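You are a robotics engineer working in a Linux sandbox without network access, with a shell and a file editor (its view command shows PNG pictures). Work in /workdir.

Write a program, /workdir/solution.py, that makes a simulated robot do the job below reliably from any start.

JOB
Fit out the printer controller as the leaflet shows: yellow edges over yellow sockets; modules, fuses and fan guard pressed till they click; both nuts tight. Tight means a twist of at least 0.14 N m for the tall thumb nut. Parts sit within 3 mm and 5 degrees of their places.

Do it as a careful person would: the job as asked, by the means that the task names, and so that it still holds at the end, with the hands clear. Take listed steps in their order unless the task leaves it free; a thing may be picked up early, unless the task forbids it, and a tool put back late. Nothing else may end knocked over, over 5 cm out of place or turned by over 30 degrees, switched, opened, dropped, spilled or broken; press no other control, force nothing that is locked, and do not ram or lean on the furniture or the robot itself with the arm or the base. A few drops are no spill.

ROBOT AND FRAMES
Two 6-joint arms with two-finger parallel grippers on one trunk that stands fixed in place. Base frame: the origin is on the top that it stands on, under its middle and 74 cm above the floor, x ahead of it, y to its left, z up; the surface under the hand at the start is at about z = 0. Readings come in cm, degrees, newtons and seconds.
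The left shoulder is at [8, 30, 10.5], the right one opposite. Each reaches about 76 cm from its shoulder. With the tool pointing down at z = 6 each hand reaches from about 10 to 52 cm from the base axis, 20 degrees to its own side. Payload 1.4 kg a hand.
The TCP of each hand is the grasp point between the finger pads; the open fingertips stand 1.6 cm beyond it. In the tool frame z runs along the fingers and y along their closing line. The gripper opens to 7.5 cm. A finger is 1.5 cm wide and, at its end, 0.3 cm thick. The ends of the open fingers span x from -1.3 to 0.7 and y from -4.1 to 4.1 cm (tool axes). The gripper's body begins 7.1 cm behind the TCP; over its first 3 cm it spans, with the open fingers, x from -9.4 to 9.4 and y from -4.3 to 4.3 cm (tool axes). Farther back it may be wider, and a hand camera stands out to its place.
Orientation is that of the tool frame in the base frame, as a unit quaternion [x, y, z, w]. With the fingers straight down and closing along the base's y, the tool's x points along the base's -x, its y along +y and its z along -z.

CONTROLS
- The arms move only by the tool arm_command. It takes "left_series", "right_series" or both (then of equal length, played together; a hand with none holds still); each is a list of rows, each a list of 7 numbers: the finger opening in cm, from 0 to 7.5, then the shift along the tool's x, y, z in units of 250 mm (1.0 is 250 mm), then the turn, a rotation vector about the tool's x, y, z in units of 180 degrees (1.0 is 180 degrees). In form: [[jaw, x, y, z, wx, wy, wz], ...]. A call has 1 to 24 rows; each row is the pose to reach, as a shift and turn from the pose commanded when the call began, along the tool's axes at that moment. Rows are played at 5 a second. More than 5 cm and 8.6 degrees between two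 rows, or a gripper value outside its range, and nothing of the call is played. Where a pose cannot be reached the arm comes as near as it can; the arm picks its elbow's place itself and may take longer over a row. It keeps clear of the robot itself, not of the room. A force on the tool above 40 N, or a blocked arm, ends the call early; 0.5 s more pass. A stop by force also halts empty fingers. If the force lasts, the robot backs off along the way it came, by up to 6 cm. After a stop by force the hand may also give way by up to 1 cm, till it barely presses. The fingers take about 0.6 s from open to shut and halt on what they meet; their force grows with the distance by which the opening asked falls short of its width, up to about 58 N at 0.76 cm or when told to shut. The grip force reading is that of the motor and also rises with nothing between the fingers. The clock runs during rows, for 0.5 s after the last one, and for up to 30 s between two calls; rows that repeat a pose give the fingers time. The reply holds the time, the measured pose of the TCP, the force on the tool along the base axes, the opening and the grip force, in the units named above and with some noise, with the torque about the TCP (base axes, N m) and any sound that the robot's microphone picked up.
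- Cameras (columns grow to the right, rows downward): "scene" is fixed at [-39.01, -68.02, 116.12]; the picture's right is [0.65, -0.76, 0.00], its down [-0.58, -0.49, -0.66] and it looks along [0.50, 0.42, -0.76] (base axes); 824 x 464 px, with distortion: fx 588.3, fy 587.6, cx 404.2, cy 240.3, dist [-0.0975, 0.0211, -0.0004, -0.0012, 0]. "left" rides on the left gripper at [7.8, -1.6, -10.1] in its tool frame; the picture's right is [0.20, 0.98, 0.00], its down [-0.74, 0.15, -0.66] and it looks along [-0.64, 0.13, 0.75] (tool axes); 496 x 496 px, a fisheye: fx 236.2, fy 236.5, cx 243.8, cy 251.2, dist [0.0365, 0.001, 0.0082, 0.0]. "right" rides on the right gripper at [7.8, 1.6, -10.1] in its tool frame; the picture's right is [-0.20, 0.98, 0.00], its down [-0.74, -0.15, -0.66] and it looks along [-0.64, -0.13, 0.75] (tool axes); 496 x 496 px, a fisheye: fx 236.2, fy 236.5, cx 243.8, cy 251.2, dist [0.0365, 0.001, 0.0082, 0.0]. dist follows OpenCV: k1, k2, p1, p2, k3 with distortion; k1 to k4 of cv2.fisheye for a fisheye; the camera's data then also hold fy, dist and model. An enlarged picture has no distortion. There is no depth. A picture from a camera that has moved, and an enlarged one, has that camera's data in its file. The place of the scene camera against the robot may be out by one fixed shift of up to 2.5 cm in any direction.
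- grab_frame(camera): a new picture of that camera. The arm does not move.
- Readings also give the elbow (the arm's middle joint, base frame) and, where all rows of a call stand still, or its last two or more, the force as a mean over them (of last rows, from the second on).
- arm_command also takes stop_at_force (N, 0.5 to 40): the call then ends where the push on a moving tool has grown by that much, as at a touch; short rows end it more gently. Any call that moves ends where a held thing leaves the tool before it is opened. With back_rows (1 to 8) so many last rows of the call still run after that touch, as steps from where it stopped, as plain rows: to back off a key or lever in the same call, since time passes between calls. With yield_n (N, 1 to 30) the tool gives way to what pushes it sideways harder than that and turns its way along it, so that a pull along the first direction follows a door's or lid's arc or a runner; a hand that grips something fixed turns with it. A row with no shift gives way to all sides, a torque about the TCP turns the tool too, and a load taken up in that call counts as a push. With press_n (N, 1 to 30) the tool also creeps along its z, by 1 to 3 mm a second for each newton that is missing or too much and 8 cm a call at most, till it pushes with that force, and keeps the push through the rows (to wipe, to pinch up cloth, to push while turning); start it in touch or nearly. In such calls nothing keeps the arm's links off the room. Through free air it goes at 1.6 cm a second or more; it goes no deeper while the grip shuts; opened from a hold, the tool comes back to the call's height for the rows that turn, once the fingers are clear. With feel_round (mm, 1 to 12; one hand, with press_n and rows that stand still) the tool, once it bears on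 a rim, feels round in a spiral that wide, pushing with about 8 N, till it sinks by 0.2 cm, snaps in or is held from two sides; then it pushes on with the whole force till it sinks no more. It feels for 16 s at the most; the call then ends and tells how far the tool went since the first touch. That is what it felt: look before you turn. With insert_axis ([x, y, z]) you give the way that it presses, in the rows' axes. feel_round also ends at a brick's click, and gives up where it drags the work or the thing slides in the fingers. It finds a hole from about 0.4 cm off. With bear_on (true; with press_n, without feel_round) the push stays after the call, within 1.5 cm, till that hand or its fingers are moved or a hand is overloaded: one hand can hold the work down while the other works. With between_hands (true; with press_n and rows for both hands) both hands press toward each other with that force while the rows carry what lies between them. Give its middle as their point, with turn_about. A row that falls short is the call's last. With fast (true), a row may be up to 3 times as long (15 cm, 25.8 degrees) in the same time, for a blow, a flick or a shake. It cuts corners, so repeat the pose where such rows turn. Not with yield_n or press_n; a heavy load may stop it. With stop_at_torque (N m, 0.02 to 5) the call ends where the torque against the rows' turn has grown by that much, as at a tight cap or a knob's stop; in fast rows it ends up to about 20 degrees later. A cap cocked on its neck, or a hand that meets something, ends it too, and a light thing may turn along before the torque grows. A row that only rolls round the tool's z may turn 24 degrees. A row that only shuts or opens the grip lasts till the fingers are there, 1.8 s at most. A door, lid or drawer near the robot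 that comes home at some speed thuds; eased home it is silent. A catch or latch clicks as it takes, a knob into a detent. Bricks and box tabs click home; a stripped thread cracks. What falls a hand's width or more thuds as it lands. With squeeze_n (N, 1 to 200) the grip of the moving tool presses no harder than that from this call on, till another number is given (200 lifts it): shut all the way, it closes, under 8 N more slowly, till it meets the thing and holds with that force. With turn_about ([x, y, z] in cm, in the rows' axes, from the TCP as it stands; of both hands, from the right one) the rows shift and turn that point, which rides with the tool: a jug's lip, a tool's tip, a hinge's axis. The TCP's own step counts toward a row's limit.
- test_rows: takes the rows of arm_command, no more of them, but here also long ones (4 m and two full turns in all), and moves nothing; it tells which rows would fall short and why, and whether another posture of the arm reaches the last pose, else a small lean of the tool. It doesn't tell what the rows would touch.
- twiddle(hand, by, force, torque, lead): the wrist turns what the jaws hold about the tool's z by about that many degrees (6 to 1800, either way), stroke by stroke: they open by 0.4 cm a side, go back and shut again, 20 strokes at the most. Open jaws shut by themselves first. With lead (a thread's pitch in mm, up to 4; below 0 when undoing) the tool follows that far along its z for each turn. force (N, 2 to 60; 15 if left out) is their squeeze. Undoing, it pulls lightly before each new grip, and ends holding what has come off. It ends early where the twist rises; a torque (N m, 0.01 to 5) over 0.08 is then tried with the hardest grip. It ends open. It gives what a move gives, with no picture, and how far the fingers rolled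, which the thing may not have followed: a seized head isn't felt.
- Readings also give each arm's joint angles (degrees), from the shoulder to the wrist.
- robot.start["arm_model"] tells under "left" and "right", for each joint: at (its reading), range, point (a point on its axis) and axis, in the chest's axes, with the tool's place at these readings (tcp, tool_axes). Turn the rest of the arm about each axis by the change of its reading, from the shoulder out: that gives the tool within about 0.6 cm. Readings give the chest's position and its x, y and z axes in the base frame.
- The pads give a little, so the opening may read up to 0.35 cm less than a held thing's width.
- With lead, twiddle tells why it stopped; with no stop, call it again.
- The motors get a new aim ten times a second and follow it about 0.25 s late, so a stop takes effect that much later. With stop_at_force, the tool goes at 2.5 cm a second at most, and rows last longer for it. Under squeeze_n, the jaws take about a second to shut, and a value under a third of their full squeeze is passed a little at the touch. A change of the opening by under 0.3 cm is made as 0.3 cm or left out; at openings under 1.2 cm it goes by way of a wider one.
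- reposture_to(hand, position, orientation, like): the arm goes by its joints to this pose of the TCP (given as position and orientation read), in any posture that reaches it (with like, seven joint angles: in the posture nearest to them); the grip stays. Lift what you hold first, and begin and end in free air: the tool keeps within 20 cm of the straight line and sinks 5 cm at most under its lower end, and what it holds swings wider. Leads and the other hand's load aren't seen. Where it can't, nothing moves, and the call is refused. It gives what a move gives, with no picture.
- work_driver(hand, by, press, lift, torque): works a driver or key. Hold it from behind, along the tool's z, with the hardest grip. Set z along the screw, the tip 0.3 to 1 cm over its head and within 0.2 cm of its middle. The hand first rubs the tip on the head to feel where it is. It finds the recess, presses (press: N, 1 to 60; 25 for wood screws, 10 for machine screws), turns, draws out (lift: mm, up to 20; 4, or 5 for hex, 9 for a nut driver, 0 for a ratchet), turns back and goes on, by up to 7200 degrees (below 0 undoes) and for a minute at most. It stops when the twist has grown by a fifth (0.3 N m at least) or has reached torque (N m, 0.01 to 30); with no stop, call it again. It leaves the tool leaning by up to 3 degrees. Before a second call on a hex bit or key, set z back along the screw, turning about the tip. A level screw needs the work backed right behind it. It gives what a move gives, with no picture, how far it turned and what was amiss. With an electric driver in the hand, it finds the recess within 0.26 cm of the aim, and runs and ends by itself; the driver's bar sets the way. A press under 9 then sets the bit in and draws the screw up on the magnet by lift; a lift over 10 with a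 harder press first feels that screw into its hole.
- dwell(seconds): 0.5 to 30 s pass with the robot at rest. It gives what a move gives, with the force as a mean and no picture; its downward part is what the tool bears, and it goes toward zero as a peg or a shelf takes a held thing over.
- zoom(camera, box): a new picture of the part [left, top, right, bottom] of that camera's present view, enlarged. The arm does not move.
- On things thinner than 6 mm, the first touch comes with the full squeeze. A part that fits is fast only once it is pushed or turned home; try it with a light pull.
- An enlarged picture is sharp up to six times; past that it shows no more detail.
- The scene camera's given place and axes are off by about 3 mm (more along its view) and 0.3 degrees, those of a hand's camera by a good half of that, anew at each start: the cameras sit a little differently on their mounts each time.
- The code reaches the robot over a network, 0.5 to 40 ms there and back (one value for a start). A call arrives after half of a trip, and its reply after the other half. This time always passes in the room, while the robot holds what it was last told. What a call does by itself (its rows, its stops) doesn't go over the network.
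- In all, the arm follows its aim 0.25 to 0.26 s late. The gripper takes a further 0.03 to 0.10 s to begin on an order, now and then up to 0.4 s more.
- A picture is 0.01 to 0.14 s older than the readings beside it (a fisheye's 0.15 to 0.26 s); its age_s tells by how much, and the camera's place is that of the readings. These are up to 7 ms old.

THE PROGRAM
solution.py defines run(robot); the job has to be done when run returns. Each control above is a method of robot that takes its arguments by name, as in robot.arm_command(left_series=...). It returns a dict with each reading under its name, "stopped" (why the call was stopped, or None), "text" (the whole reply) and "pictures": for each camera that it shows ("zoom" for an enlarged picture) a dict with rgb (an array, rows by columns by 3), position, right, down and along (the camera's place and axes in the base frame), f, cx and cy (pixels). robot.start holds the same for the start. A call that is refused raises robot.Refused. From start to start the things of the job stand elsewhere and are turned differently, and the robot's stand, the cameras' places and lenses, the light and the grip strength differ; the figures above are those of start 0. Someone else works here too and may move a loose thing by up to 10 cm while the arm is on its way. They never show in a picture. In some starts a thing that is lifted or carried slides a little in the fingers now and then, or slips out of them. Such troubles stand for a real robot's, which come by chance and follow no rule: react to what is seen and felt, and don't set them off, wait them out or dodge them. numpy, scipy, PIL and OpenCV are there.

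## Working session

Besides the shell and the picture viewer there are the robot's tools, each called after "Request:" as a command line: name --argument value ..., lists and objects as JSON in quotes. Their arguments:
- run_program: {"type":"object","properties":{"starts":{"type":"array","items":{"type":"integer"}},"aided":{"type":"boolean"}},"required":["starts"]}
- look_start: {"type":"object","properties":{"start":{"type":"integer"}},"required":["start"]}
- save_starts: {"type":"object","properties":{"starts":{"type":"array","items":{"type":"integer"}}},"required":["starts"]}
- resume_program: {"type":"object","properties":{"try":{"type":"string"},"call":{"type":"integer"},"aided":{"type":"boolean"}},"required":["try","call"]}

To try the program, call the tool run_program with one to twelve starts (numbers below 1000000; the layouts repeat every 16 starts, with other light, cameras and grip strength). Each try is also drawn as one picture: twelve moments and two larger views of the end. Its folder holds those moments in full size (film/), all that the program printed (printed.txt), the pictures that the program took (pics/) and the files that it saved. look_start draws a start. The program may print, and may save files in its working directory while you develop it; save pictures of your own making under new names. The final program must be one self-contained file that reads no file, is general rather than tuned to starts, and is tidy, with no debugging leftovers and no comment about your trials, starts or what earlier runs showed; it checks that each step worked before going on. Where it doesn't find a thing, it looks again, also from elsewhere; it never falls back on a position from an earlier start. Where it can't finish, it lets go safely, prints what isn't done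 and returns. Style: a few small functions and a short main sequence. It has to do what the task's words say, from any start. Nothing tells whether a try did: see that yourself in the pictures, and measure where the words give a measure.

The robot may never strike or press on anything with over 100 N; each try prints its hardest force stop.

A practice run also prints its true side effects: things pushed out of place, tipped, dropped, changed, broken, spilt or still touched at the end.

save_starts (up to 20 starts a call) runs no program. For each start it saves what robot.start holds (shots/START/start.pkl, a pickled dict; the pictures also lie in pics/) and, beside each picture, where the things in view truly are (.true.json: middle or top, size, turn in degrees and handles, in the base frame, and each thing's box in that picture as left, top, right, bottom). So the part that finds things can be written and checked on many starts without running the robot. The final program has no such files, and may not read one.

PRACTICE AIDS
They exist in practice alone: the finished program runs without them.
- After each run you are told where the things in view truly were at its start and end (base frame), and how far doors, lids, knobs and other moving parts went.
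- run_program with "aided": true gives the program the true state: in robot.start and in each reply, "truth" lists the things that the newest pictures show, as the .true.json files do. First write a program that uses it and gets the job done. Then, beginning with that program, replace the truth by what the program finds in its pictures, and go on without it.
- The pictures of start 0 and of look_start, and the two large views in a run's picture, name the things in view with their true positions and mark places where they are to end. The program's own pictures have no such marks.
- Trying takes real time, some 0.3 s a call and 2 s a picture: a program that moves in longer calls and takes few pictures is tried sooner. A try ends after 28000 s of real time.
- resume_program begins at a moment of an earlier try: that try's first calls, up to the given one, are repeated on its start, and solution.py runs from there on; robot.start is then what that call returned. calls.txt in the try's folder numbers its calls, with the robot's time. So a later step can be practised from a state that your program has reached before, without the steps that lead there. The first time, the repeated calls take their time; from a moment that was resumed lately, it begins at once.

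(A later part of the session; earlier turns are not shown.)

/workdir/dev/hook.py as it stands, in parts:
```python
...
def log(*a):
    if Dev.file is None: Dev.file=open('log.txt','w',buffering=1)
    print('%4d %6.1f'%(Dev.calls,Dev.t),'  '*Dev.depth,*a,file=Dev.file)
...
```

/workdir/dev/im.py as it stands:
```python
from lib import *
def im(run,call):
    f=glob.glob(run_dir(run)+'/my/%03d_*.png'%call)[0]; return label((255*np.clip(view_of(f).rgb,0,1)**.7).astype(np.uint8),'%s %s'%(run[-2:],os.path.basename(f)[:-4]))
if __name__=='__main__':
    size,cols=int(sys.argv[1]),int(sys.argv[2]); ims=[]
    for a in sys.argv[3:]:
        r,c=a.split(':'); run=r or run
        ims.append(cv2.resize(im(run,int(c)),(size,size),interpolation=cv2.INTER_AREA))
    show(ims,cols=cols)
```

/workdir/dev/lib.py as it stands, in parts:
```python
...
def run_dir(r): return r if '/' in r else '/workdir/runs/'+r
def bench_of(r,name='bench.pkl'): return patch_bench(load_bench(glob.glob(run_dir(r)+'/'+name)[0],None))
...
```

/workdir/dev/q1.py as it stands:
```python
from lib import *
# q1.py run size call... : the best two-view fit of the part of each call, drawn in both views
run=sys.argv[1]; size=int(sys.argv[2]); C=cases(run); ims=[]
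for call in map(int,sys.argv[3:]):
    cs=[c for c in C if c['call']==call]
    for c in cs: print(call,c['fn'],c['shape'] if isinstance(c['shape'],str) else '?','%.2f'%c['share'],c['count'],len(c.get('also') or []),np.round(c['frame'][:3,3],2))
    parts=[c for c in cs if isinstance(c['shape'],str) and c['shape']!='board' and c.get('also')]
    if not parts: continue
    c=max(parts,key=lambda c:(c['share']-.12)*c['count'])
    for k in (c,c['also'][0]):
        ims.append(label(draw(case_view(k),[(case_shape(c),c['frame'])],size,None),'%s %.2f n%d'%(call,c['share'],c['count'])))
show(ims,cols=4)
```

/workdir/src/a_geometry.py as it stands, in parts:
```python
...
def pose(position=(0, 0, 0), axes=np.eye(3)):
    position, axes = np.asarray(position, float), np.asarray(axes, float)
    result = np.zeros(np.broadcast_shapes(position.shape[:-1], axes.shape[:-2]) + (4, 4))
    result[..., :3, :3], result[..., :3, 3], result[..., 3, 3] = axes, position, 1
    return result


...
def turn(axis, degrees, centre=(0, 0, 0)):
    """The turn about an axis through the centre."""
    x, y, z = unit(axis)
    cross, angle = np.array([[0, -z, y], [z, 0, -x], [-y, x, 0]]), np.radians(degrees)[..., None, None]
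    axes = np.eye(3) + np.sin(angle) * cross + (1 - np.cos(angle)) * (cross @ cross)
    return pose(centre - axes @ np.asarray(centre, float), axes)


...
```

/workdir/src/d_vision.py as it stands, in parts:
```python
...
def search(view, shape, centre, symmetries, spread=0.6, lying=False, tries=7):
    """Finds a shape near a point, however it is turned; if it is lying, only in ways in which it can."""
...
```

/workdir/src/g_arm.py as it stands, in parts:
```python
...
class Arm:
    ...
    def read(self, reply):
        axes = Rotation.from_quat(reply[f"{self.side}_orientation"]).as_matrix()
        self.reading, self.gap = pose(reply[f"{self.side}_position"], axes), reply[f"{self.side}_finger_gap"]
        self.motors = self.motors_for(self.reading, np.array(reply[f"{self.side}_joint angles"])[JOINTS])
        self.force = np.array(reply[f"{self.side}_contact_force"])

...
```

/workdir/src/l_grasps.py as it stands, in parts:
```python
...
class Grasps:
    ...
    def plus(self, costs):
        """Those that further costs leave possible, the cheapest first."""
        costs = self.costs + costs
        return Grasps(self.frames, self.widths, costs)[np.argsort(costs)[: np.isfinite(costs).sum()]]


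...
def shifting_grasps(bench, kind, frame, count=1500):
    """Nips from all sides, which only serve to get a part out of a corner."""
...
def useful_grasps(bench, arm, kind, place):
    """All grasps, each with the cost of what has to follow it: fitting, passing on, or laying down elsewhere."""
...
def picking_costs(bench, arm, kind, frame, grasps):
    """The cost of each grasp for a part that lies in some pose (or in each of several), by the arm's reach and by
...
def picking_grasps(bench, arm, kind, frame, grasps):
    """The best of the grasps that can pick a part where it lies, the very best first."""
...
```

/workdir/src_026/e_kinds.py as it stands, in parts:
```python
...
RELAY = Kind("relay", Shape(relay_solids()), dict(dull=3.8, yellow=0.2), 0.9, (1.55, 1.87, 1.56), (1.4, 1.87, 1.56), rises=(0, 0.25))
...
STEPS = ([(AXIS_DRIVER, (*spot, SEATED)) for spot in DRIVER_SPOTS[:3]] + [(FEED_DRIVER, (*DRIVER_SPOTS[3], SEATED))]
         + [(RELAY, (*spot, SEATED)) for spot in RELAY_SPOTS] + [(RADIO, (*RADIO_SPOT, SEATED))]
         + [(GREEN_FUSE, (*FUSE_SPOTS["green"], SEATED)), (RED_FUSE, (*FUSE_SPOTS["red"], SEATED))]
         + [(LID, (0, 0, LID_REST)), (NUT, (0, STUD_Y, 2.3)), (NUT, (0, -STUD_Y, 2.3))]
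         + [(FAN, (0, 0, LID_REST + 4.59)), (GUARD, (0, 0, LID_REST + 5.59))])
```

```bash
cd /workdir/dev; export OMP_NUM_THREADS=1 OPENBLAS_NUM_THREADS=1; ./lg 040_start326 672 700 3 200 2>/dev/null | cut -c1-190; python q1.py 040_start326 330 679 683 2>&1 | tail -12
```

```text
672 l 7 j.00 g.42 f55 p [30.33 13.97 4.69] F [0 -1 4]
673 l 6 j.00 g.42 f55 p [30.5 14.27 4.84] F [2 -2 0]
674 l 6 j.00 g.42 f55 p [30.44 14.1 4.84] F [1 -2 0]
675 ~ track shape <[33.96 20.11 .05 z(-.00 .00 1.00)] .53>
675 ~ fit shape <[33.96 20.11 .05 z(-.00 .00 1.00)] .53>
676 ~ track shape <[34.10 20.02 .21 z(.00 .00 1.00)] .52>
676 ~ fit shape <[34.12 20.05 .20 z(.00 .00 1.00)] .50>
676 ~ track green fuse <[30.31 14.21 1.60 z(-.05 -.21 .98)] .14>
676 ~ fit2 green fuse <[30.38 14.43 2.34 z(-.01 .00 1.00)] .38>
676 ~ fit2 green fuse <[30.39 14.25 1.48 z(-.01 -.16 .99)] .20>
676 ~ fit2 green fuse <[30.38 14.46 2.38 z(-.02 .00 1.00)] .45>
676 miss [.01 .04 .8] [.2 1.3 -.1] v2 held [.07 -.00 2.50 z(.03 -.01 -1.00)]
676 press_home
677 l 6 press_n 4 j.00 g.42 f55 p [30.43 14.14 4.57] F [0 -2 6]
678 ~ track shape <[33.92 20.10 -.03 z(.00 .00 1.00)] .51>
678 ~ fit shape <[33.92 20.10 -.03 z(.00 .00 1.00)] .52>
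679 ~ track shape <[34.17 20.10 .14 z(.00 -.00 1.00)] .50>
679 ~ fit shape <[34.16 20.09 .15 z(.00 .00 1.00)] .50>
679 ~ track green fuse <[29.95 14.74 1.45 z(-.04 -.45 .89)] .11>
679 ~ fit2 green fuse <[30.34 14.47 2.04 z(-.02 .00 1.00)] .34>
679 ~ fit2 green fuse <[30.37 15.29 .88 z(-.02 -.44 .90)] .17>
679 ~ fit2 green fuse <[30.33 14.47 2.06 z(-.02 .01 1.00)] .43>
679 miss [.02 0. .56] [.4 1.1 -.2] v2 held [.04 -.02 2.56 z(.04 -.00 -1.00)]
680 l 6 press_n 15, feel_round 2 j.00 g.42 f55 p [30.46 14.26 3.99] F [-1 -1 5] the left tool went since the first touch [-.02, .01, -.6] | heard snap | stopped in row 6 (left hand) it sank 
681 l 8 press_n 7 j.00 g.42 f55 p [30.47 14.28 3.98] F [-1 -2 5]
682 ~ track shape <[33.98 20.24 -.01 z(.00 -.00 1.00)] .47>
682 ~ fit shape <[33.98 20.24 -.01 z(.00 -.00 1.00)] .47>
683 ~ track shape <[34.13 20.13 .14 z(.00 -.00 1.00)] .48>
683 ~ fit shape <[34.13 20.13 .14 z(.01 -.00 1.00)] .48>
683 ~ track green fuse <[29.38 14.38 .79 z(.04 .38 .92)] .09>
683 ~ fit2 green fuse <[30.46 14.62 1.36 z(-.03 -.04 1.00)] .35>
683 ~ fit2 green fuse <[30.50 15.90 -.15 z(-.02 .45 .89)] .30>
683 ~ fit2 green fuse <[30.53 15.85 -.14 z(-.03 .48 .88)] .30>
683 miss [-.08 -1.29 -1.68] [27. 1.5 -1.] v2 held [1.24 .00 4.23 z(.49 .00 -.87)]
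683 = press_home False
684 l 7 j.00 g.42 f55 p [30.43 14.31 7.04] F [0 0 0] heard pop
685 ~ track shape <[33.95 20.21 .05 z(-.00 .00 1.00)] .53>
685 ~ fit shape <[33.95 20.21 .05 z(-.00 .00 1.00)] .53>
686 ~ track shape <[34.09 20.05 .20 z(.00 .00 1.00)] .50>
686 ~ fit shape <[34.10 20.06 .19 z(.00 .00 1.00)] .50>
686 ~ track green fuse <[30.11 16.42 3.73 z(.05 .44 .90)] .14>
686 ~ fit2 green fuse <[30.38 15.95 3.23 z(-.02 .50 .87)] .10>
686 ~ fit2 green fuse <[30.37 16.62 3.58 z(-.02 .40 .92)] .10>
686 ~ fit2 green fuse <[30.34 16.61 3.57 z(.02 .40 .91)] .11>
686 SETBACK a part is out of sight
686 take_stock
687 l 2 j.00 g.42 f55 p [30.45 14.3 7.05] F [0 0 -2]
687 look_in_hand left
688 r 19 j2.88 g2.88 f0 p [26.77 -39.76 22.66] F [0 1 -1]
689 l 18 j.00 g.42 f55 p [28.87 15.17 11.46] F [2 0 1]
690 l 17 j.00 g.42 f55 p [30.35 17.4 6.82] F [-1 0 0]
690 post_watcher
691 r 19 j2.88 g2.88 f0 p [22.22 5.5 12.53] F [-1 -1 0]
692 ~ track shape <[33.93 20.25 -.02 z(-.00 -.00 1.00)] .44>
692 ~ fit shape <[33.93 20.25 -.02 z(-.00 -.00 1.00)] .45>
693 ~ track shape <[33.97 20.10 .22 z(.00 -.00 1.00)] .52>
693 ~ fit shape <[33.98 20.10 .22 z(.00 -.00 1.00)] .51>
693 ~ track green fuse <[29.95 13.75 2.48 z(.04 .42 .91)] .04>
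693 ~ fit2 green fuse <[30.35 14.48 3.73 z(.00 -.02 1.00)] .09>
693 ~ fit2 green fuse <[30.35 14.10 2.15 z(.01 .40 .92)] .10>
693 ~ fit2 green fuse <[30.25 14.00 2.15 z(.07 .44 .89)] .14>
693 SETBACK a part is out of sight
693 take_stock
694 l 2 j.00 g.42 f55 p [30.33 17.36 6.83] F [0 0 1]
694 look_in_hand left
695 l 8 j.00 g.42 f55 p [30.21 17.26 7.08] F [-1 0 1]
695 post_watcher
696 r 8 j2.88 g2.88 f0 p [23.42 10.59 12.3] F [0 -2 -1]
697 ~ track shape <[33.88 20.14 -.00 z(.00 -.01 1.00)] .44>
697 ~ fit shape <[33.88 20.14 .00 z(.00 -.01 1.00)] .45>
698 ~ track shape <[33.80 20.12 .24 z(.00 .00 1.00)] .50>
698 ~ fit shape <[33.80 20.12 .24 z(.00 .00 1.00)] .49>
698 ~ track green fuse <[30.05 13.88 2.86 z(.02 .43 .90)] .03>
698 ~ fit2 green fuse <[30.26 14.40 3.87 z(.00 .04 1.00)] .09>
698 ~ fit2 green fuse <[30.26 13.99 2.78 z(-.00 .43 .90)] .06>
698 ~ fit2 green fuse <[30.11 14.32 3.89 z(.08 .08 .99)] .14>
698 SETBACK a part is out of sight
698 take_stock
699 l 2 j.00 g.42 f55 p [30.21 17.26 7.07] F [-1 -1 0]
699 look_in_hand left
699 lay_down left
700 r 20 j2.88 g2.88 f0 p [26.3 -40. 22.46] F [1 0 1]
679 track ? 0.50 3005 0 [34.17 20.1   0.14]
679 fit ? 0.50 2980 0 [34.16 20.09  0.15]
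679 track green fuse 0.11 200 0 [29.95 14.74  1.45]
679 fit green fuse 0.34 193 1 [30.34 14.47  2.04]
679 fit green fuse 0.17 213 1 [30.37 15.29  0.88]
679 fit green fuse 0.43 199 1 [30.33 14.47  2.06]
683 track ? 0.48 2660 0 [34.13 20.13  0.14]
683 fit ? 0.48 2660 0 [34.13 20.13  0.14]
683 track green fuse 0.09 188 0 [29.38 14.38  0.79]
683 fit green fuse 0.35 102 1 [30.46 14.62  1.36]
683 fit green fuse 0.30 136 1 [30.5  15.9  -0.15]
683 fit green fuse 0.30 132 1 [30.53 15.85 -0.14]
```

```bash
cd /workdir/dev; export OMP_NUM_THREADS=1 OPENBLAS_NUM_THREADS=1; cat ed.py; grep -n "def bench_of" -A16 lib.py; cat ../src/g_arm.py | sed -n 1,259p
```

```text
def _p(f): return '/workdir/src/'+f+('' if f.endswith('.py') else '.py')
def sub(f,a,b,n=1):
    s=open(_p(f)).read(); assert s.count(a)>=1,(f,a); assert n==0 or s.count(a)==n,(f,a,s.count(a)); open(_p(f),'w').write(s.replace(a,b))
def cut(f,a,b,new):
    s=open(_p(f)).read(); i=s.index(a); j=s.index(b,i) if b else len(s); open(_p(f),'w').write(s[:i]+new+s[j:])
44:def bench_of(r,name='bench.pkl'): return patch_bench(load_bench(glob.glob(run_dir(r)+'/'+name)[0],None))
45-def cases(r):
46-    out=[]
47-    with open(run_dir(r)+'/cases.pkl','rb') as f:
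48-        while True:
49-            try: out.append(pickle.load(f))
50-            except EOFError: return out
51-def case_view(c): return View(load(c['file']),c['gain'],c['camera'],[(Shape(s,99),T) for s,T in c['blockers']])
52-def case_shape(c):
53-    n=c['shape']
54-    return Shape(n,.15) if not isinstance(n,str) else BOARD if n=='board' else LEAFLET if n=='leaflet' else next(k.shape for k in KINDS if k.name==n)
55-def chart_image(ch): return (255*np.clip(ch.rgb*np.where(ch.ignored[...,None],.45,1),0,1)**.7).astype(np.uint8)[::-1,::-1].copy()
56-def chart_px(ch,p): c=(np.asarray(p)[:2]-ch.points[0,0,:2])/CHART_CELL; return int(ch.quality.shape[1]-1-c[1]),int(ch.quality.shape[0]-1-c[0])
57-
58-def plan_bench(s):
59-    b=load_bench('/workdir/dev/benches/%d.pkl'%s,None); patch_bench(b); b.notes=[]
60-    for a in b.arms: a.palm_spheres=np.concatenate([beads(*l) for l in palm(a.mount[:3,3])]); a.palm_solids=[bar(*l) for l in palm(a.mount[:3,3])]
# ---------------------------------------------------------------- an arm with its hand and camera

TIP, DOWN = 1.6, turn(Y, 180)
EMPTY, THIN, WIDEST = 0.12, 0.6, 7.5  # openings of the fingers
ROW_UNITS = np.repeat([25, np.pi], 3)
LAG = np.array([0.15, 0.22, 0.12, 0.42, 0.4, 0.48])  # degrees that friction keeps each joint behind its command
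FINGER = [(-5.6, -7.0, 0.62, 0.39, 2.59), (-0.97, -2.8, 0.57, 0.07, 0.74), (TIP, -0.58, 0.58, 0.0, 0.3)]  # z, x range, y range


class Setback(Exception):
    """Something went otherwise than planned, and the step has to be taken up again."""


class DeadEnd(Exception):
    """The job can't be taken any further."""


class Stopped(Setback):
    """A move was ended early by what the hand met."""


class NoWay(Setback):
    """A move can't be made, and so it wasn't begun."""


@functools.cache
def fingers(gap, spacing=0.5):
    solids = []
    for side in (1, -1):
        rings = [box((x0 + x1) / 2, side * (gap + y0 + y1) / 2, x1 - x0, y1 - y0, z, z, "dark")[0] for z, x0, x1, y0, y1 in FINGER]
        solids += [(low, high, "dark") for low, high in itertools.pairwise(rings)]
    return Shape(solids, spacing)


@functools.cache
def finger_points(gap):
    """Points along the fingers' edges, as spheres of no radius."""
    shape = fingers(gap, 0.7)
    points = np.unique(np.concatenate([shape.corners, shape.points]).round(2), axis=0)
    return np.pad(points[(points[:, 2] > -2.5) | (np.arange(len(points)) % 3 == 0) | (points[:, 0] < -6.9)], ((0, 0), (0, 1)))


def palm(camera):
    """Lines with a radius that enclose the hand behind its fingers, in the tool's frame."""
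    lines = [((-4.4, 0, -16), (-4.4, 0, -10), 4), ((-7.3, -3, -7.8), (-7.3, 3, -7.8), 2.4), ((-1.5, -3, -7.8), (-1.5, 3, -7.8), 2.4),
             ((1, 0, -12), camera - 2 * Z, 1.6), (camera, camera + (1, 0, -2), 2.3)]
    return [(np.array(start), np.array(end), radius) for start, end, radius in lines]


def beads(start, end, radius):
    """Spheres along a line, as rows of centre and radius."""
    return np.linspace((*start, radius), (*end, radius), int(length(end - start) / radius) + 2)


def camera_of(picture):
    return frame_along(picture["along"], picture["right"], picture["position"])


def gain_of(picture):
    """The factors that give the mat its usual colour."""
    rgb = picture["rgb"].reshape(-1, 3) / 255
    mat = rgb[(rgb[:, 2] > 1.3 * rgb[:, 0]) & (rgb[:, 2] > 0.1)]
    return MAT / np.median(mat, 0) if len(mat) > 500 else np.ones(3)


class Arm:
    """Its joints are off their readings by offsets, and its base by a shift; every pose here is meant to be a true one."""

    def __init__(self, robot, side):
        self.robot, self.side, self.other = robot, side, None
        self.chain = Chain(robot.start["arm_model"][side], np.round(robot.start["chest position"], 1))
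        picture = robot.start["pictures"][side]
        self.gain, self.offsets, self.shift = gain_of(picture), np.zeros(6), np.zeros(3)
        self.mount = self.stated_mount = inverse(self.chain.rest_tool) @ camera_of(picture)
        self.lens = View(picture, self.gain, np.eye(4))
        self.read(robot.start)
        self.opening, self.load, self.held, self.goes = WIDEST, None, None, 0
        self.lead, self.clicked = np.zeros(6), False
        self.limbs, self.sightings = self.measure_limbs(), []
        self.palm_spheres = np.concatenate([beads(*line) for line in palm(self.mount[:3, 3])])
        self.palm_solids = [bar(*line) for line in palm(self.mount[:3, 3])]

    def measure_limbs(self):
        """Lines with a radius that enclose the links behind the hand: (link, start, end, radius) in the rest posture."""
        base, shoulder, elbow, pitch, yaw, _ = self.chain.points
        return [(0, base * (1, 1, 0), shoulder, 4.5), (1, shoulder, elbow, 4.5), (2, elbow + 3 * Z, pitch, 5.5), (3, pitch, yaw, 4),
                (4, yaw, self.chain.wrist, 4)]

    def hand_spheres(self, opening):
        return np.concatenate([self.palm_spheres, finger_points(round(opening, 1))])

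    def hand_solids(self, opening):
        return self.palm_solids + fingers(round(opening, 1)).solids

    def read(self, reply):
        axes = Rotation.from_quat(reply[f"{self.side}_orientation"]).as_matrix()
        self.reading, self.gap = pose(reply[f"{self.side}_position"], axes), reply[f"{self.side}_finger_gap"]
        self.motors = self.motors_for(self.reading, np.array(reply[f"{self.side}_joint angles"])[JOINTS])
        self.force = np.array(reply[f"{self.side}_contact_force"])

    def motors_for(self, reading, roughly):
        motors = self.chain.solve(reading)
        return motors if abs(motors - roughly).max() < 2 else roughly

    @property
    def tool(self):
        return self.tool_at(self.motors)

    def motions(self, motors):
        return [pose(self.shift) @ motion for motion in self.chain.motions(motors + self.offsets)]

    def tool_at(self, motors):
        return self.motions(motors)[-1] @ self.chain.rest_tool

    def solve(self, tool):
        return self.chain.solve(pose(-self.shift) @ tool) - self.offsets

    def slack(self, tool):
        """Degrees that the joints have to spare at a pose, a nearly straight elbow counting as a limit."""
        motors = self.solve(tool)
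        return np.minimum(self.chain.slack(motors), np.nan_to_num(motors[..., 2], nan=-180) - 12)

    def spheres(self, motors, opening=None):
        """Centres and radii that cover the moving links, the hand and its load (or the bare hand, at an opening)."""
        motions = self.motions(motors)
        groups = [(motions[link], beads(*line)) for link, *line in self.limbs[1:]]
        groups.append((motions[-1] @ self.chain.rest_tool, self.hand_spheres(opening or self.width)))
        if self.load and not opening:
            points = self.load.shape.points[:: len(self.load.shape.points) // 60]
            groups.append((groups[-1][0] @ self.held, np.pad(points, ((0, 0), (0, 1)))))
        return (np.concatenate([moved(frame, spheres[:, :3]) for frame, spheres in groups], -2),
                np.concatenate([spheres[:, 3] for _, spheres in groups]))

    @property
    def width(self):
        return self.gap if self.load else self.opening

    def link_solids(self, motors):
        motions = self.motions(motors)
        return [bar(*moved(motions[link], [start, end]), radius) for link, start, end, radius in self.limbs]

    def bare_solids(self):
        return self.link_solids(self.motors) + placed(self.tool, self.hand_solids(self.width))

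    def solids(self):
        return self.bare_solids() + (placed(self.part, [self.load.shape.bounds]) if self.load else [])

    @property
    def part(self):
        """The pose of the load."""
        return self.tool @ self.held

    def call(self, control, **arguments):
        try:
            reply = getattr(self.robot, control)(**arguments)
        except self.robot.Refused as refusal:
            raise NoWay(str(refusal)) from None
        self.read(reply)
        self.other.read(reply)
        for sound in re.findall("snap|click|pop", reply["text"].partition("heard:")[2]):
            self.clicked = sound != "pop"
        return reply

    def command(self, rows, **options):
        """Plays some rows; gives the reason if they were stopped."""
        reply = self.call("arm_command", **{f"{self.side}_series": [[self.opening, *row] for row in rows]}, **options)
        if self.load and self.gap < EMPTY:
            raise Setback("a part has slipped out")
        return reply["stopped"]

    def play(self, postures, **options):
        """Takes the motors through some postures. At the end each is led on by as much as friction holds it back,
        and the arm comes to rest."""
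        reached = self.motors
        for posture in postures:
            reached = posture - np.clip(posture - reached, -LAG, LAG)
        aim = postures[-1] + LAG * np.clip((postures[-1] - reached) / 0.15, -1, 1)
        readings, base = self.chain.tool(np.array([*postures] + [aim] * 5)), self.chain.tool(self.motors + self.lead)
        for chunk in np.array_split(readings, (len(readings) + 23) // 24):
            stopped = self.command((to_twist(inverse(base) @ chunk) / ROW_UNITS).tolist(), **options)
            base, self.lead = chunk[-1], np.clip(aim - self.motors, -LAG - 0.05, LAG + 0.05) * (not stopped)
            if stopped:
                raise Stopped(stopped)

    def steps(self, corners, step=4.3):
        """Postures along straight joint moves, as far apart as two rows may be."""
        fine = np.concatenate([np.linspace(start, end, 60) for start, end in itertools.pairwise(corners)])
        distances, angles = apart(self.chain.tool(fine[:-1]), self.chain.tool(fine[1:]))
        angles = np.maximum(angles, abs(np.diff(fine[:, :4], axis=0)).max(1))
        progress = np.r_[0, np.cumsum(np.maximum(distances / step, angles / 7.2))]
        marks = np.linspace(0, progress[-1], int(progress[-1]) + 2)[1:]
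        return np.column_stack([np.interp(marks, progress, joint) for joint in fine.T])

    def line(self, start, end):
        """Postures for a straight move of the tool, or None if it can't be made."""
        tools = np.array([between(start, end, share) for share in np.linspace(0, 1, 6)[1:]])
        return list(self.solve(tools)) if self.chain.slack(self.solve(tools)).min() > 0.5 else None

    def slide(self, tool, step=2.5, **options):
        line = self.line(self.tool, tool)
        if line is None:
            raise NoWay("the arm can't make a move")
        self.play(self.steps([self.motors, *line], step), **options)

    def settle(self, tool, within=0.1, tries=3, point=TIP * Z):
        """Slides to a pose, and again while friction leaves a point of the tool short of it. Where the hand comes down
        on something, it stays there and eases off."""
        free = self.force
        for _ in range(tries):
            self.slide(tool, 1.0)
            if (free - self.force) @ tool[:3, 2] > 9:
                return self.press(tool[:3, 2], 1, 4)
            if length(moved(self.tool, point) - moved(tool, point)) < within:
                return

    def back_off(self, distance):
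        """Draws the hand back along its fingers, or as much of the way as it can."""
        for share in (1, 0.7, 0.4):
            with contextlib.suppress(NoWay):
                return self.slide(self.tool @ pose(-share * distance * Z))

    def grip(self, opening):
        """Opens or shuts the fingers, and waits till they have come to rest."""
        self.opening = float(np.clip(opening, 0, WIDEST))
        for _ in range(4):
            before = self.gap
            self.command([[0] * 6] * 2)
            if min(abs(self.gap - before), abs(self.gap - self.opening)) < 0.08:
                return

    def press(self, way, force, rows=6, **options):
        """Presses in a direction of the base frame."""
        self.command([[0] * 6] * rows, press_n=force, insert_axis=(way @ self.tool[:3, :3]).tolist(), **options)

    def view(self, picture):
        """The picture with the camera's true pose, and both arms as blockers."""
        self.motors = self.motors_for(camera_of(picture) @ inverse(self.stated_mount), self.motors)
        own = fingers(round(self.gap, 1)).solids + [box(-4, 0, 10, 11, -20, -5.4, "dark")]
        arms = Shape(self.other.bare_solids() + self.link_solids(self.motors)[:2], 99)
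        return View(picture, self.gain, self.tool @ self.mount, [(Shape(own, 99), self.tool), (arms, np.eye(4))])

    def wide_view(self):
        return self.view(self.robot.grab_frame(camera=self.side)["pictures"][self.side])

    def close_view(self, point, radius):
        local, size = moved(inverse(self.tool @ self.mount), point), len(self.lens.rgb)
        half = np.clip(self.lens.focal * np.arctan(radius / length(local)), size / 12, size / 2.5)
        middle = np.clip(self.lens.project(local), half, size - half)
        box_ = [int(edge) for edge in (*(middle - half), *(middle + half))]
        return self.view(self.robot.zoom(camera=self.side, box=box_)["pictures"]["zoom"])

    def find_fingers(self):
        """Corrects the camera's mount by where the fingers show."""
        view = self.close_view(moved(self.tool, -Z), 6)
        view.blockers = []
        shape, starts = fingers(round(self.gap, 2), 0.1), self.tool @ pose(0.3 * np.array([0 * Y, Y, -Y, Z, -Z]))
        seen = fit(view, shape, weightiest(fit(view, shape, start, 0.3, (0.3, 0.01)) for start in starts).frame, 0.1, (0.3, 0.01))
        if seen.share > 0.15 and apart(seen.frame, self.tool)[0] < 1:
            self.mount = inverse(seen.frame) @ view.camera
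```

```bash
cd /workdir/runs; grep -h "feel_round" 040_start334/log.txt 034_start302/log.txt | sed 's/  */ /g' | cut -c1-420 | tail -n +8 | head -8; echo; grep -h "feel_round" 04*/log.txt 034*/log.txt | sed 's/.*first touch[^|]*//; s/stopped in row [0-9]* ([a-z]* hand)//; s/[0-9.]\+/N/g' | cut -c1-200 | sort | uniq -c | sort -rn | head; grep -n "^ *64[3-7] " 040_start334/calls.txt | cut -c1-300
```

```text
 94 201.4 . arm r 6 {'press_n': 15, 'feel_round': 2} jaw 0.00 gap 0.96 grip 55 p [ 36.07 -13.93 5.34] F [-2 -1 8] cpu 0.6 the right tool went since the first touch: [0.0, -0.01, 0.01]
 237 438.6 . arm r 6 {'press_n': 15, 'feel_round': 2} jaw 0.00 gap 0.96 grip 55 p [ 36.82 -21.36 5.03] F [-1 0 7] cpu 0.6 the right tool went since the first touch: [-0.01, -0.01, 0.0]
 397 701.3 . arm r 6 {'press_n': 15, 'feel_round': 2} jaw 0.00 gap 1.45 grip 55 p [ 31.21 -13.88 4.95] F [ 4 1 10] cpu 0.6 the right tool went since the first touch: [0.01, -0.02, -0.1]
 508 949.0 . arm l 6 {'press_n': 15, 'feel_round': 2} jaw 0.00 gap 1.77 grip 55 p [ 31.19 -17.63 5.33] F [-1 5 8] cpu 0.6 the left tool went since the first touch: [0.0, 0.01, -0.2]
 556 1028.6 . arm l 6 {'press_n': 15, 'feel_round': 2} jaw 0.00 gap 2.78 grip 55 p [ 31.06 -21.17 4.15] F [-1 4 1] cpu 0.7 the left tool went since the first touch: [0.07, 0.03, -0.6] | heard: snap | stopped in row 6 (left hand): it sank and bears again, or is held from two sides; the commanded pose is now the measured one
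 614 1132.1 . arm r 6 {'press_n': 15, 'feel_round': 2} jaw 0.00 gap 0.41 grip 55 p [ 30.11 -25.77 5.26] F [ 0 -8 13] the right tool went since the first touch: [-0.03, 0.0, 0.0]
 642 1177.2 . arm r 6 {'press_n': 15, 'feel_round': 2} jaw 0.00 gap 0.41 grip 55 p [ 30.23 -26.08 5.07] F [ 2 -4 9] the right tool went since the first touch: [-0.01, -0.01, -0.06]
 659 1211.5 . arm r 6 {'press_n': 15, 'feel_round': 2} jaw 0.00 gap 0.41 grip 55 p [ 30.18 -25.92 5.15] F [ 2 -6 13] cpu 0.5 the right tool went since the first touch: [-0.03, 0.0, 0.0]

    103 
     65 | heard: snap | : it sank and bears again, or is held from two sides; the commanded pose is now the measured one
      4 | : it sank and bears again, or is held from two sides; the commanded pose is now the measured one
      1 | heard: snap
643:643 1211.9 s zoom
644:644 1229.2 s arm_command
645:645 1230.9 s arm_command
646:646 1232.6 s arm_command
647:647 1234.7 s arm_command
```

```bash
cd /workdir/runs; for r in 034_* 040_*; do python - $r <<'E'
import sys,re
r=sys.argv[1]; L=open(r+'/log.txt').read().split('\n')
for i,l in enumerate(L):
    if 'SETBACK' in l and 'slipped' in l:
        prev=next(x for x in L[i::-1] if '. arm' in x); p=re.search(r' p (\[[^\]]*\])',prev).group(1); n=int(l.split()[0])
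        kind=next(re.search(r"take_hold \w+ '?([a-z ]+)",x).group(1) for x in L[i::-1] if re.search(r"take_hold \w+ '?([a-z ]+)",x) and '=' not in x)
        nxt=next((x for x in L[i:] if '= identify' in x and kind.strip() in x),None)
        print(r[-3:],n,kind,p,'->',(nxt.split()[0],re.search(r'\[([^z]*)',nxt).group(1)) if nxt else None)
E
done; cd ../dev; export OMP_NUM_THREADS=1; ./lg 040_start320 398 470 2 170 2>/dev/null | head -50; cat q4.py
```

```text
300 449 relay  [32.39 -1.18  6.15] -> ('463', '31.04 -0.80 2.39 ')
303 911 thumb nut  [16.38 12.62  5.62] -> ('916', '17.06 9.33 1.01 ')
303 911 thumb nut  [16.38 12.62  5.62] -> ('916', '17.06 9.33 1.01 ')
305 752 lid  [ 48.32 -56.64   8.64] -> ('757', '49.13 -56.36 0.17 ')
305 752 lid  [ 48.32 -56.64   8.64] -> ('757', '49.13 -56.36 0.17 ')
305 769 lid  [ 44.67 -51.32  25.73] -> ('774', '46.74 -52.24 0.16 ')
305 831 thumb nut  [20.2   0.16  3.93] -> ('847', '11.94 -52.50 1.06 ')
305 831 thumb nut  [20.2   0.16  3.93] -> ('847', '11.94 -52.50 1.06 ')
320 405 relay  [18.02 -8.32 13.17] -> ('425', '17.98 3.13 0.90 ')
320 405 relay  [18.02 -8.32 13.17] -> ('425', '17.98 3.13 0.90 ')
328 426 radio  [40.44 20.31  9.1 ] -> ('445', '38.42 27.24 2.06 ')
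334 591 red fuse  [41.69 -9.72 13.86] -> ('606', '50.47 3.46 1.79 ')
334 718 red fuse  [ 32.92 -25.98   7.21] -> ('729', '30.93 -29.14 0.30 ')
334 963 red fuse  [ 30.86 -29.01   3.91] -> None
398 l 7 j3.27 g3.35 f0 p [11.66 9.63 2.09] F [1 0 1]
399 l 6 j3.27 g3.35 f0 p [11.63 9.67 2.11] F [0 1 0]
400 l 2 j.00 g1.77 f58 p [11.58 9.73 2.09] F [-1 1 -1]
401 l 2 j.00 g1.77 f58 p [11.58 9.73 2.09] F [0 2 0]
402 l 7 j.00 g1.77 f58 p [12.38 10.06 5.6] F [0 0 -1]
403 hand_over left (-2.40, 5.40, 1.53)
404 l 16 j.00 g1.85 f0 p [17.95 -7.86 12.96] F [-1 2 -1]
405 l 16 j.00 g.00 f39 p [18.02 -8.32 13.17] F [0 0 0] stopped in row 1 (left hand) the held thing left the tool
405 SETBACK a part has slipped out
405 take_stock
406 l 2 j.00 g.00 f39 p [18.02 -8.31 13.17] F [-1 0 0]
407 l 2 j1.70 g1.69 f0 p [18. -8.32 13.17] F [0 0 0]
407 inspect right relay [18.02 -8.65 .6]
408 l 20 j1.70 g1.69 f0 p [27.78 39.76 22.69] F [-1 0 0]
409 r 17 j1.76 g1.77 f0 p [23.45 -11.68 11.45] F [-1 -1 -1]
411 = identify (None, None)
411 strays relay
412 r 12 j1.76 g1.77 f0 p [31.4 -4. 14.69] F [-1 -2 -1]
414 = strays ()
414 strays relay
415 r 11 j1.76 g1.77 f0 p [25.66 -2.94 15.98] F [2 2 2]
417 = strays ()
417 inspect right relay [31.75 -25.25 .6]
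418 r 21 j1.76 g1.77 f0 p [33.07 -25.17 12.33] F [0 0 -1]
420 = identify (nut, [31.50 -25.67 .88 z(-.11 .99 -.01)])
420 inspect left relay [15.5 4. .6]
421 r 16 j1.76 g1.77 f0 p [26.4 -40.3 23.45] F [1 1 2]
422 l 16 j1.70 g1.69 f0 p [27.66 15.85 15.5] F [-2 0 -1]
423 l 15 j1.70 g1.69 f0 p [14.16 4.28 11.] F [0 1 -1]
425 = identify (relay, [17.98 3.13 .90 z(-1.00 .09 .00)])
426 l 16 j1.70 g1.69 f0 p [30.27 24.94 17.79] F [0 0 1]
427 l 15 j1.70 g1.69 f0 p [27.6 39.67 22.17] F [1 1 1]
428 r 20 j3.27 g3.28 f0 p [15.53 5.16 5.54] F [0 0 1]
428 take_hold right relay [17.98 3.13 .90 z(-1.00 .09 .00)] [1.17 2.77] False
430 r 6 j3.27 g3.28 f0 p [15.82 5.78 4.21] F [0 -2 1]
432 r 7 j3.27 g3.25 f0 p [15.71 5.7 2.41] F [1 -1 6]
433 r 6 j3.27 g3.25 f0 p [15.71 5.7 2.45] F [2 0 5]
434 r 2 j.00 g1.79 f58 p [15.8 6.08 2.46] F [0 -2 3]
435 r 2 j.00 g1.79 f58 p [15.8 6.08 2.46] F [0 -2 4]
436 r 7 j.00 g1.79 f57 p [15.7 5.85 5.73] F [0 1 -1]
437 hand_over right (-2.40, 5.40, 1.53)
438 r 14 j.00 g1.79 f59 p [38.69 16.74 14.12] F [2 2 0]
440 l 14 j2.96 g2.99 f0 p [34.63 19.8 15.53] F [0 0 1]
440 take_hold left relay [40.55 15.66 11.76 z(-.74 .54 .39)] [.86 1.71]
442 l 7 j2.96 g2.99 f0 p [36.46 18.17 13.5] F [-1 1 1]
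444 l 6 j2.96 g2.99 f0 p [36.6 18.31 13.6] F [2 0 0]
446 l 7 j2.96 g2.99 f0 p [37.94 17.38 13.05] F [-2 1 0]
447 l 6 j2.96 g2.99 f0 p [38.04 17.58 13.12] F [-1 0 -1]
448 l 2 j.00 g1.46 f58 p [38. 17.49 13.17] F [2 1 1]
449 l 2 j.00 g1.46 f58 p [37.99 17.49 13.17] F [2 1 0]
from lib import *
b=bench_of(sys.argv[1],'bench%s_*'%sys.argv[2]); ch=b.chart; p=np.array(eval(sys.argv[3])); r=int(sys.argv[4]) if sys.argv[4:] else 40
im=chart_image(ch); x,y=chart_px(ch,p); lv=ch.colours['level'][::-1,::-1]
crop=lambda a: cv2.resize(a[max(y-r,0):y+r,max(x-r,0):x+r],None,fx=200/r,fy=200/r,interpolation=cv2.INTER_NEAREST)
g=lambda a,s: np.repeat((np.clip(a/s,0,1)*255).astype(np.uint8)[...,None],3,2)
print(np.unique(lv[y-10:y+10,x-10:x+10].round(2)))
show([crop(im),crop(g(lv,2)),crop(g(ch.relief[::-1,::-1],3))]+[cv2.resize(load(f)['rgb'],(400,400)) for c in sys.argv[5:] for f in glob.glob(run_dir(sys.argv[1])+'/my/%04d_*'%int(c))[:1]],cols=3)
```

```bash
cd /workdir/dev; export OMP_NUM_THREADS=1; ls ../runs/040_start320/*.pkl; ./lg 040_start320 480 1200 'inspect|= identify|chart_anew|STEP|SETBACK' 110 2>/dev/null | head -70; tail -30 ../runs/040_start320/printed.txt | cut -c1-200
```

```text
../runs/040_start320/bench0_54.pkl
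../runs/040_start320/bench1_108.pkl
../runs/040_start320/bench2_218.pkl
../runs/040_start320/bench3_274.pkl
../runs/040_start320/bench4_388.pkl
../runs/040_start320/bench5_479.pkl
../runs/040_start320/cases.pkl
../runs/040_start320/moves.pkl
483 = identify (nut, [20.31 -2.46 1.14 z(-.96 .27 -.02)])
483 inspect left relay [25.25 9.75 .6]
488 = identify (nut, [26.42 8.20 1.74 z(-.00 1.00 -.09)])
488 inspect left relay [56. 29. .6]
491 = identify (None, None)
491 inspect right relay [11. -6.25 .6]
496 = identify (fan, [10.50 -5.68 .14 z(.01 -.02 1.00)])
496 inspect left relay [33.25 26.25 .6]
501 = identify (radio, [33.72 25.99 .65 z(.01 .00 1.00)])
501 inspect left relay [48.75 60.75 .6]
504 = identify (None, None)
504 inspect left relay [46.25 70.5 .6]
507 = identify (None, None)
507 chart_anew
534 inspect right relay [29.88 -5.21 1.92]
537 = identify (None, None)
537 inspect right relay [20.5 -2.5 .6]
540 = identify (None, None)
540 inspect right relay [31.25 -23.5 .6]
543 = identify (nut, [31.78 -25.47 .96 z(-.10 .99 -.01)])
543 inspect right relay [10.25 -6.25 .6]
546 = identify (fan, [10.26 -6.17 .05 z(.01 -.01 1.00)])
546 inspect right relay [18. -1.75 .6]
549 = identify (nut, [20.38 -2.46 1.05 z(-.96 .27 .00)])
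549 inspect left relay [33.25 26.5 .6]
553 = identify (radio, [33.59 26.10 .58 z(.01 -.01 1.00)])
553 chart_anew
579 inspect right relay [31.75 -25. .6]
582 = identify (nut, [31.39 -25.48 .99 z(-.12 .99 -.04)])
582 inspect right relay [20. -2.25 .6]
586 = identify (nut, [20.63 -2.18 1.06 z(-.96 .27 -.00)])
586 inspect left relay [64.75 27.75 .6]
590 = identify (None, None)
590 inspect left relay [62.5 28. .6]
593 = identify (None, None)
593 inspect left relay [33.5 26.5 .6]
596 = identify (radio, [33.39 26.05 .64 z(-.01 -.00 1.00)])
596 inspect left relay [60. 28.25 .6]
599 = identify (None, None)
599 inspect right relay [9.75 -6. .6]
603 = identify (fan, [10.59 -5.75 .13 z(.00 -.01 1.00)])
603 inspect right relay [21. -1.75 .6]
606 = identify (nut, [20.30 -2.49 .92 z(-.96 .27 -.02)])
606 inspect left relay [1. 8.25 .6]
610 = identify (None, None)
Stopped, as a part isn't to be found. Not fitted: relay, radio, green fuse, red fuse, lid, thumb nut, thumb nut, fan, fan guard
040_start320 t 1284 real 2020 calls 611
```

```bash
cd /workdir/dev; export OMP_NUM_THREADS=1; ls ../runs/040_start320/film | tail -4; ./lg 040_start320 507 534 2 150 2>/dev/null | head -30; python - <<'E'
from lib import *
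fs=sorted(glob.glob(run_dir('040_start320')+'/film/*'))
im=cv2.imread(fs[-1])[...,::-1]; print(fs[-1],im.shape)
ms=sorted(glob.glob(run_dir('040_start320')+'/my/05[0-3]*')); print([m.split('/')[-1] for m in ms])
E
```

```text
08_811s.png
09_949s.png
10_1115s.png
11_1284s.png
507 = identify (None, None)
507 chart_anew
507 sweep
508 l 12 j2.26 g2.26 f0 p [34.88 41.94 18.89] F [0 0 0]
510 l 14 j2.26 g2.26 f0 p [29.73 15.26 27.87] F [-1 0 -2]
512 l 10 j2.26 g2.26 f0 p [38. 20.01 21.4] F [0 1 0]
514 l 16 j2.26 g2.26 f0 p [23.98 59.2 20.18] F [0 0 2]
516 l 12 j2.26 g2.26 f0 p [47.03 48.62 25.9] F [1 1 1]
518 l 20 j2.26 g2.26 f0 p [27.41 39.82 22.24] F [0 0 1]
519 r 23 j2.89 g2.89 f0 p [23.28 -39.94 20.31] F [0 0 1]
521 r 10 j2.89 g2.89 f0 p [13.26 -56.7 23.4] F [1 1 -1]
523 r 13 j2.89 g2.89 f0 p [44.31 -46.21 27.85] F [-2 1 -1]
525 r 17 j2.89 g2.89 f0 p [22.99 -12.68 14.24] F [2 0 1]
527 r 21 j2.89 g2.89 f0 p [39.78 -57.57 25.29] F [-2 2 -2]
528 strays relay
529 r 23 j2.89 g2.89 f0 p [20.41 1.88 14.61] F [0 2 1]
531 = strays ()
531 strays relay
532 r 8 j2.89 g2.89 f0 p [23.95 2.11 16.23] F [0 -2 0]
534 = strays ([29.88 -5.21 1.92])
534 inspect right relay [29.88 -5.21 1.92]
/workdir/runs/040_start320/film/11_1284s.png (400, 640, 3)
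['050_right.json', '050_right.png', '052_right.json', '052_right.png']
```

```bash
cd /workdir/dev; export OMP_NUM_THREADS=1; python im.py 440 3 040_start320:520 :522 :526 :528 :582 2>&1 | tail -3; python - <<'E'
import cv2
a=cv2.imread('/workdir/pics/m.png'); b=cv2.imread('/workdir/runs/040_start320/film/11_1284s.png'); b=cv2.resize(b,(704,440))[:,132:572]
a[440:880,880:1320]=b[:a.shape[0]-440,:a.shape[1]-880]; cv2.imwrite('/workdir/pics/m.png',a)
E
```

```text
(no output)
```

View /workdir/pics/m.png

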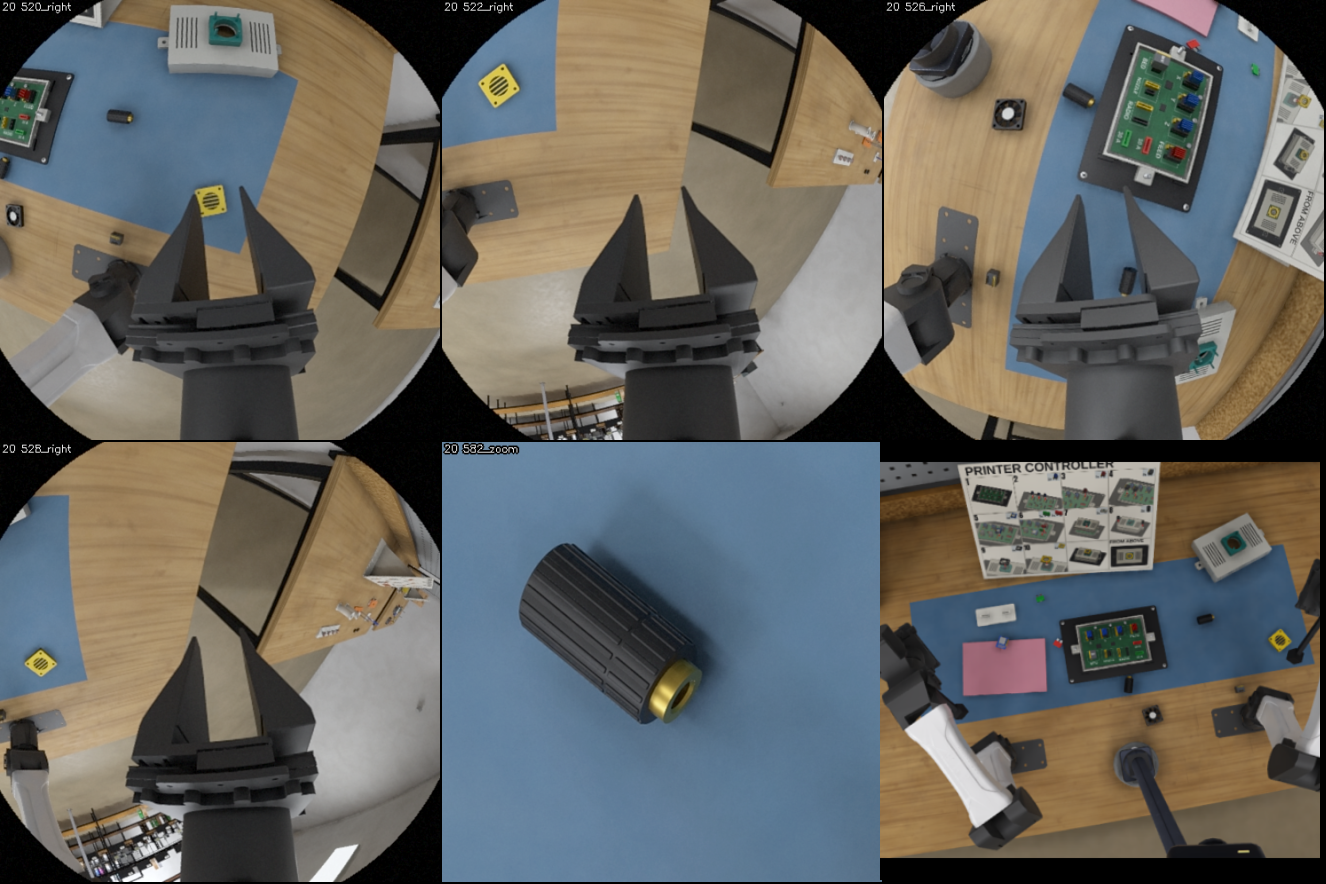

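```bash
cd /workdir/dev; export OMP_NUM_THREADS=1 OPENBLAS_NUM_THREADS=1; sed -n 1,30p lib.py | cut -c1-200; cat ../src/f_chain.py; cat > q28.py <<'E'
from lib import *
b=bench_of('040_start320','bench5_*'); print(b.arms[1].chain.points.round(1)); print(b.arms[1].chain.__dict__.keys())
k=RELAY; place=STEPS[5][1]
opts={a:useful_grasps(b,a,k,place) for a in b.arms}
for xy in ((13,-27.8),(15,-28),(17,-28),(13,-22),(12,-18),(10,-17),(13,-35),(12,-42),(8,-45),(5,-15),(8,-3),(7,8)):
    fr=pose((*xy,0))@turn(Z,20)
    out=[]
    for a in b.arms:
        g=opts[a]+shifting_grasps(b,k,fr); g1=g.plus(picking_costs(b,a,k,fr,g)); g2=picking_grasps(b,a,k,fr,g)
        out.append((a.side,len(g1.costs),len(g2.costs),round(g2.costs.min(initial=np.inf),1)))
    print(xy,out)
E
python q28.py
```

```text
import glob,os,sys,pickle,time,json
for _f in sorted(glob.glob('/workdir/src/*.py')): exec(compile(open(_f).read(),_f,'exec'))
np.set_printoptions(precision=3,suppress=True,linewidth=200)
def shot(s): return pickle.load(open(f'/workdir/shots/{s}/start.pkl','rb'))
def truth(s):
    out=[]
    for c in ('scene','left','right'):
        for t in json.load(open(f'/workdir/shots/{s}/pics/000_{c}.true.json'))['things']:
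            if not any(t['name']==o['name'] and t['centre']==o['centre'] for o in out): out.append(t)
    return out
def load(path):
    p=json.load(open(path[:-4]+'.json')); p={k:(np.array(v) if isinstance(v,list) else v) for k,v in p.items()}
    p['rgb']=cv2.imread(path)[:,:,::-1].copy(); return p
def show(ims,name='m',cols=None):
    cols=cols or len(ims); H=max(i.shape[0] for i in ims); W=max(i.shape[1] for i in ims)
    ims=[np.pad(i,((0,H-i.shape[0]+2),(0,W-i.shape[1]+2),(0,0))) for i in ims]; ims+=[ims[0]*0]*(-len(ims)%cols)
    cv2.imwrite(f'/workdir/pics/{name}.png',np.vstack([np.hstack(ims[i:i+cols]) for i in range(0,len(ims),cols)])[:,:,::-1])
def plot(x,ys,title='',size=(300,220),line=False):
    im=np.full((size[1],size[0],3),255,np.uint8); x=np.asarray(x,float); ys=np.atleast_2d(np.asarray(ys,float))
    x0,x1,y0,y1=x.min(),x.max(),np.nanmin(ys),np.nanmax(ys); f=lambda a,b:(int(10+(a-x0)/(x1-x0+1e-9)*(size[0]-20)),int(size[1]-10-(b-y0)/(y1-y0+1e-9)*(size[1]-35)))
    cv2.line(im,f(x0,0),f(x1,0),(180,)*3); cv2.line(im,f(0,y0),f(0,y1),(180,)*3)
    for y,c in zip(ys,[(200,0,0),(0,0,200),(0,150,0),(0,0,0),(200,120,0),(160,0,160)]):
        for i,(a,b) in enumerate(zip(x,y)):
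            if np.isfinite(b):
                cv2.circle(im,f(a,b),2,c,-1)
                if line and i: cv2.line(im,f(x[i-1],y[i-1]),f(a,b),c)
    cv2.putText(im,'%s x %.2f..%.2f y %.2f..%.2f'%(title,x0,x1,y0,y1),(2,12),0,.38,(0,0,0)); return im
def view_of(p,gain=1.,blockers=()):
    if isinstance(p,str): p=load(p)
    return View(p,gain,frame_along(p['along'],p['right'],p['position']),blockers)
# ---------------------------------------------------------------- the chain of an arm's joints

JOINTS = [0, 1, 3, 4, 5, 6]


class Chain:
    """Kinematics of one arm: an upright axis, three parallel ones and a wrist of two that cross."""

    def __init__(self, model, chest):
        self.rest, self.limits = np.array(model["at"])[JOINTS], np.array(model["range"])[JOINTS]
        self.points, self.axes = np.array(model["point"])[JOINTS] + chest, unit(np.array(model["axis"])[JOINTS])
        self.rest_tool = frame_along(model["tool_axes"][2], model["tool_axes"][0], np.add(model["tcp"], chest))
        self.wrist = self.points[5] + self.axes[5] * ((self.points[4] - self.points[5]) @ self.axes[5])

    def motions(self, joints):
        """How each link has moved from the rest posture."""
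        changes = np.moveaxis(joints - self.rest, -1, 0)
        return list(itertools.accumulate(map(turn, self.axes, changes, self.points), np.matmul))

    def tool(self, joints):
        return self.motions(joints)[-1] @ self.rest_tool

    def solve(self, tool):
        """The joint angles for a pose of the tool, whatever their limits; NaN where it is too far away."""
        (base, shoulder, elbow, pitch), (upright, level) = self.points[:4], self.axes[:2]
        motion, pointing = tool @ inverse(self.rest_tool), self.axes[5]
        first = swing(upright, self.wrist - base, moved(motion, self.wrist) - base)
        motion = turn(upright, -first, base) @ motion
        aim = motion[..., :3, :3] @ pointing
        lean = swing(level, pointing, aim)
        fifth = swing(self.axes[4], pointing, (turn(level, -lean) @ motion)[..., :3, :3] @ pointing)
        reach = moved(motion, self.wrist) - moved(turn(level, lean), self.wrist - pitch) - shoulder
        upper, lower = elbow - shoulder, pitch - elbow
        cosine = (length(reach) ** 2 - upper @ upper - lower @ lower) / (2 * length(upper) * length(lower))
        third = np.degrees(np.arccos(np.where(abs(cosine) < 1, cosine, np.nan))) - swing(level, upper, lower)
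        second = swing(level, upper + moved(turn(level, third), lower), reach)
        rolled = (turn(self.axes[4], -fifth) @ turn(level, -lean) @ motion)[..., :3, :3] @ level
        changes = np.stack([first, second, third, lean - second - third, fifth, swing(pointing, level, rolled)], -1)
        return (self.rest + changes + 180) % 360 - 180

    def roll(self, joints):
        """The last joint's angle, counted about the tool's z."""
        return joints[..., 5] * np.sign(self.axes[5] @ self.rest_tool[:3, 2])

    def slack(self, joints):
        """Degrees left to the nearest joint limit."""
        return np.nan_to_num(np.minimum(joints - self.limits[:, 0], self.limits[:, 1] - joints).min(-1), nan=-180)
[[  6.  -30.    6.4]
 [  8.  -30.   10.5]
 [ 19.1 -29.9  34.4]
 [ 44.2 -29.8  37.1]
 [ 48.2 -29.8  29.8]
 [ 44.3 -29.8  26.2]]
dict_keys(['rest', 'limits', 'points', 'axes', 'rest_tool', 'wrist'])
(13, -27.8) [('left', 160, 0, np.float64(inf)), ('right', 523, 0, np.float64(inf))]
(15, -28) [('left', 141, 0, np.float64(inf)), ('right', 648, 1, np.float64(48.9))]
(17, -28) [('left', 125, 0, np.float64(inf)), ('right', 721, 1, np.float64(42.6))]
(13, -22) [('left', 327, 0, np.float64(inf)), ('right', 730, 1, np.float64(46.3))]
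(12, -18) [('left', 466, 1, np.float64(13.6)), ('right', 899, 1, np.float64(11.4))]
(10, -17) [('left', 538, 0, np.float64(inf)), ('right', 900, 1, np.float64(49.8))]
(13, -35) [('left', 36, 0, np.float64(inf)), ('right', 567, 0, np.float64(inf))]
(12, -42) [('left', 0, 0, np.float64(inf)), ('right', 854, 1, np.float64(43.0))]
(8, -45) [('left', 0, 0, np.float64(inf)), ('right', 893, 1, np.float64(10.4))]
(5, -15) [('left', 598, 1, np.float64(45.6)), ('right', 886, 1, np.float64(10.0))]
(8, -3) [('left', 751, 1, np.float64(39.5)), ('right', 840, 1, np.float64(42.9))]
(7, 8) [('left', 850, 1, np.float64(42.1)), ('right', 712, 1, np.float64(45.1))]
```

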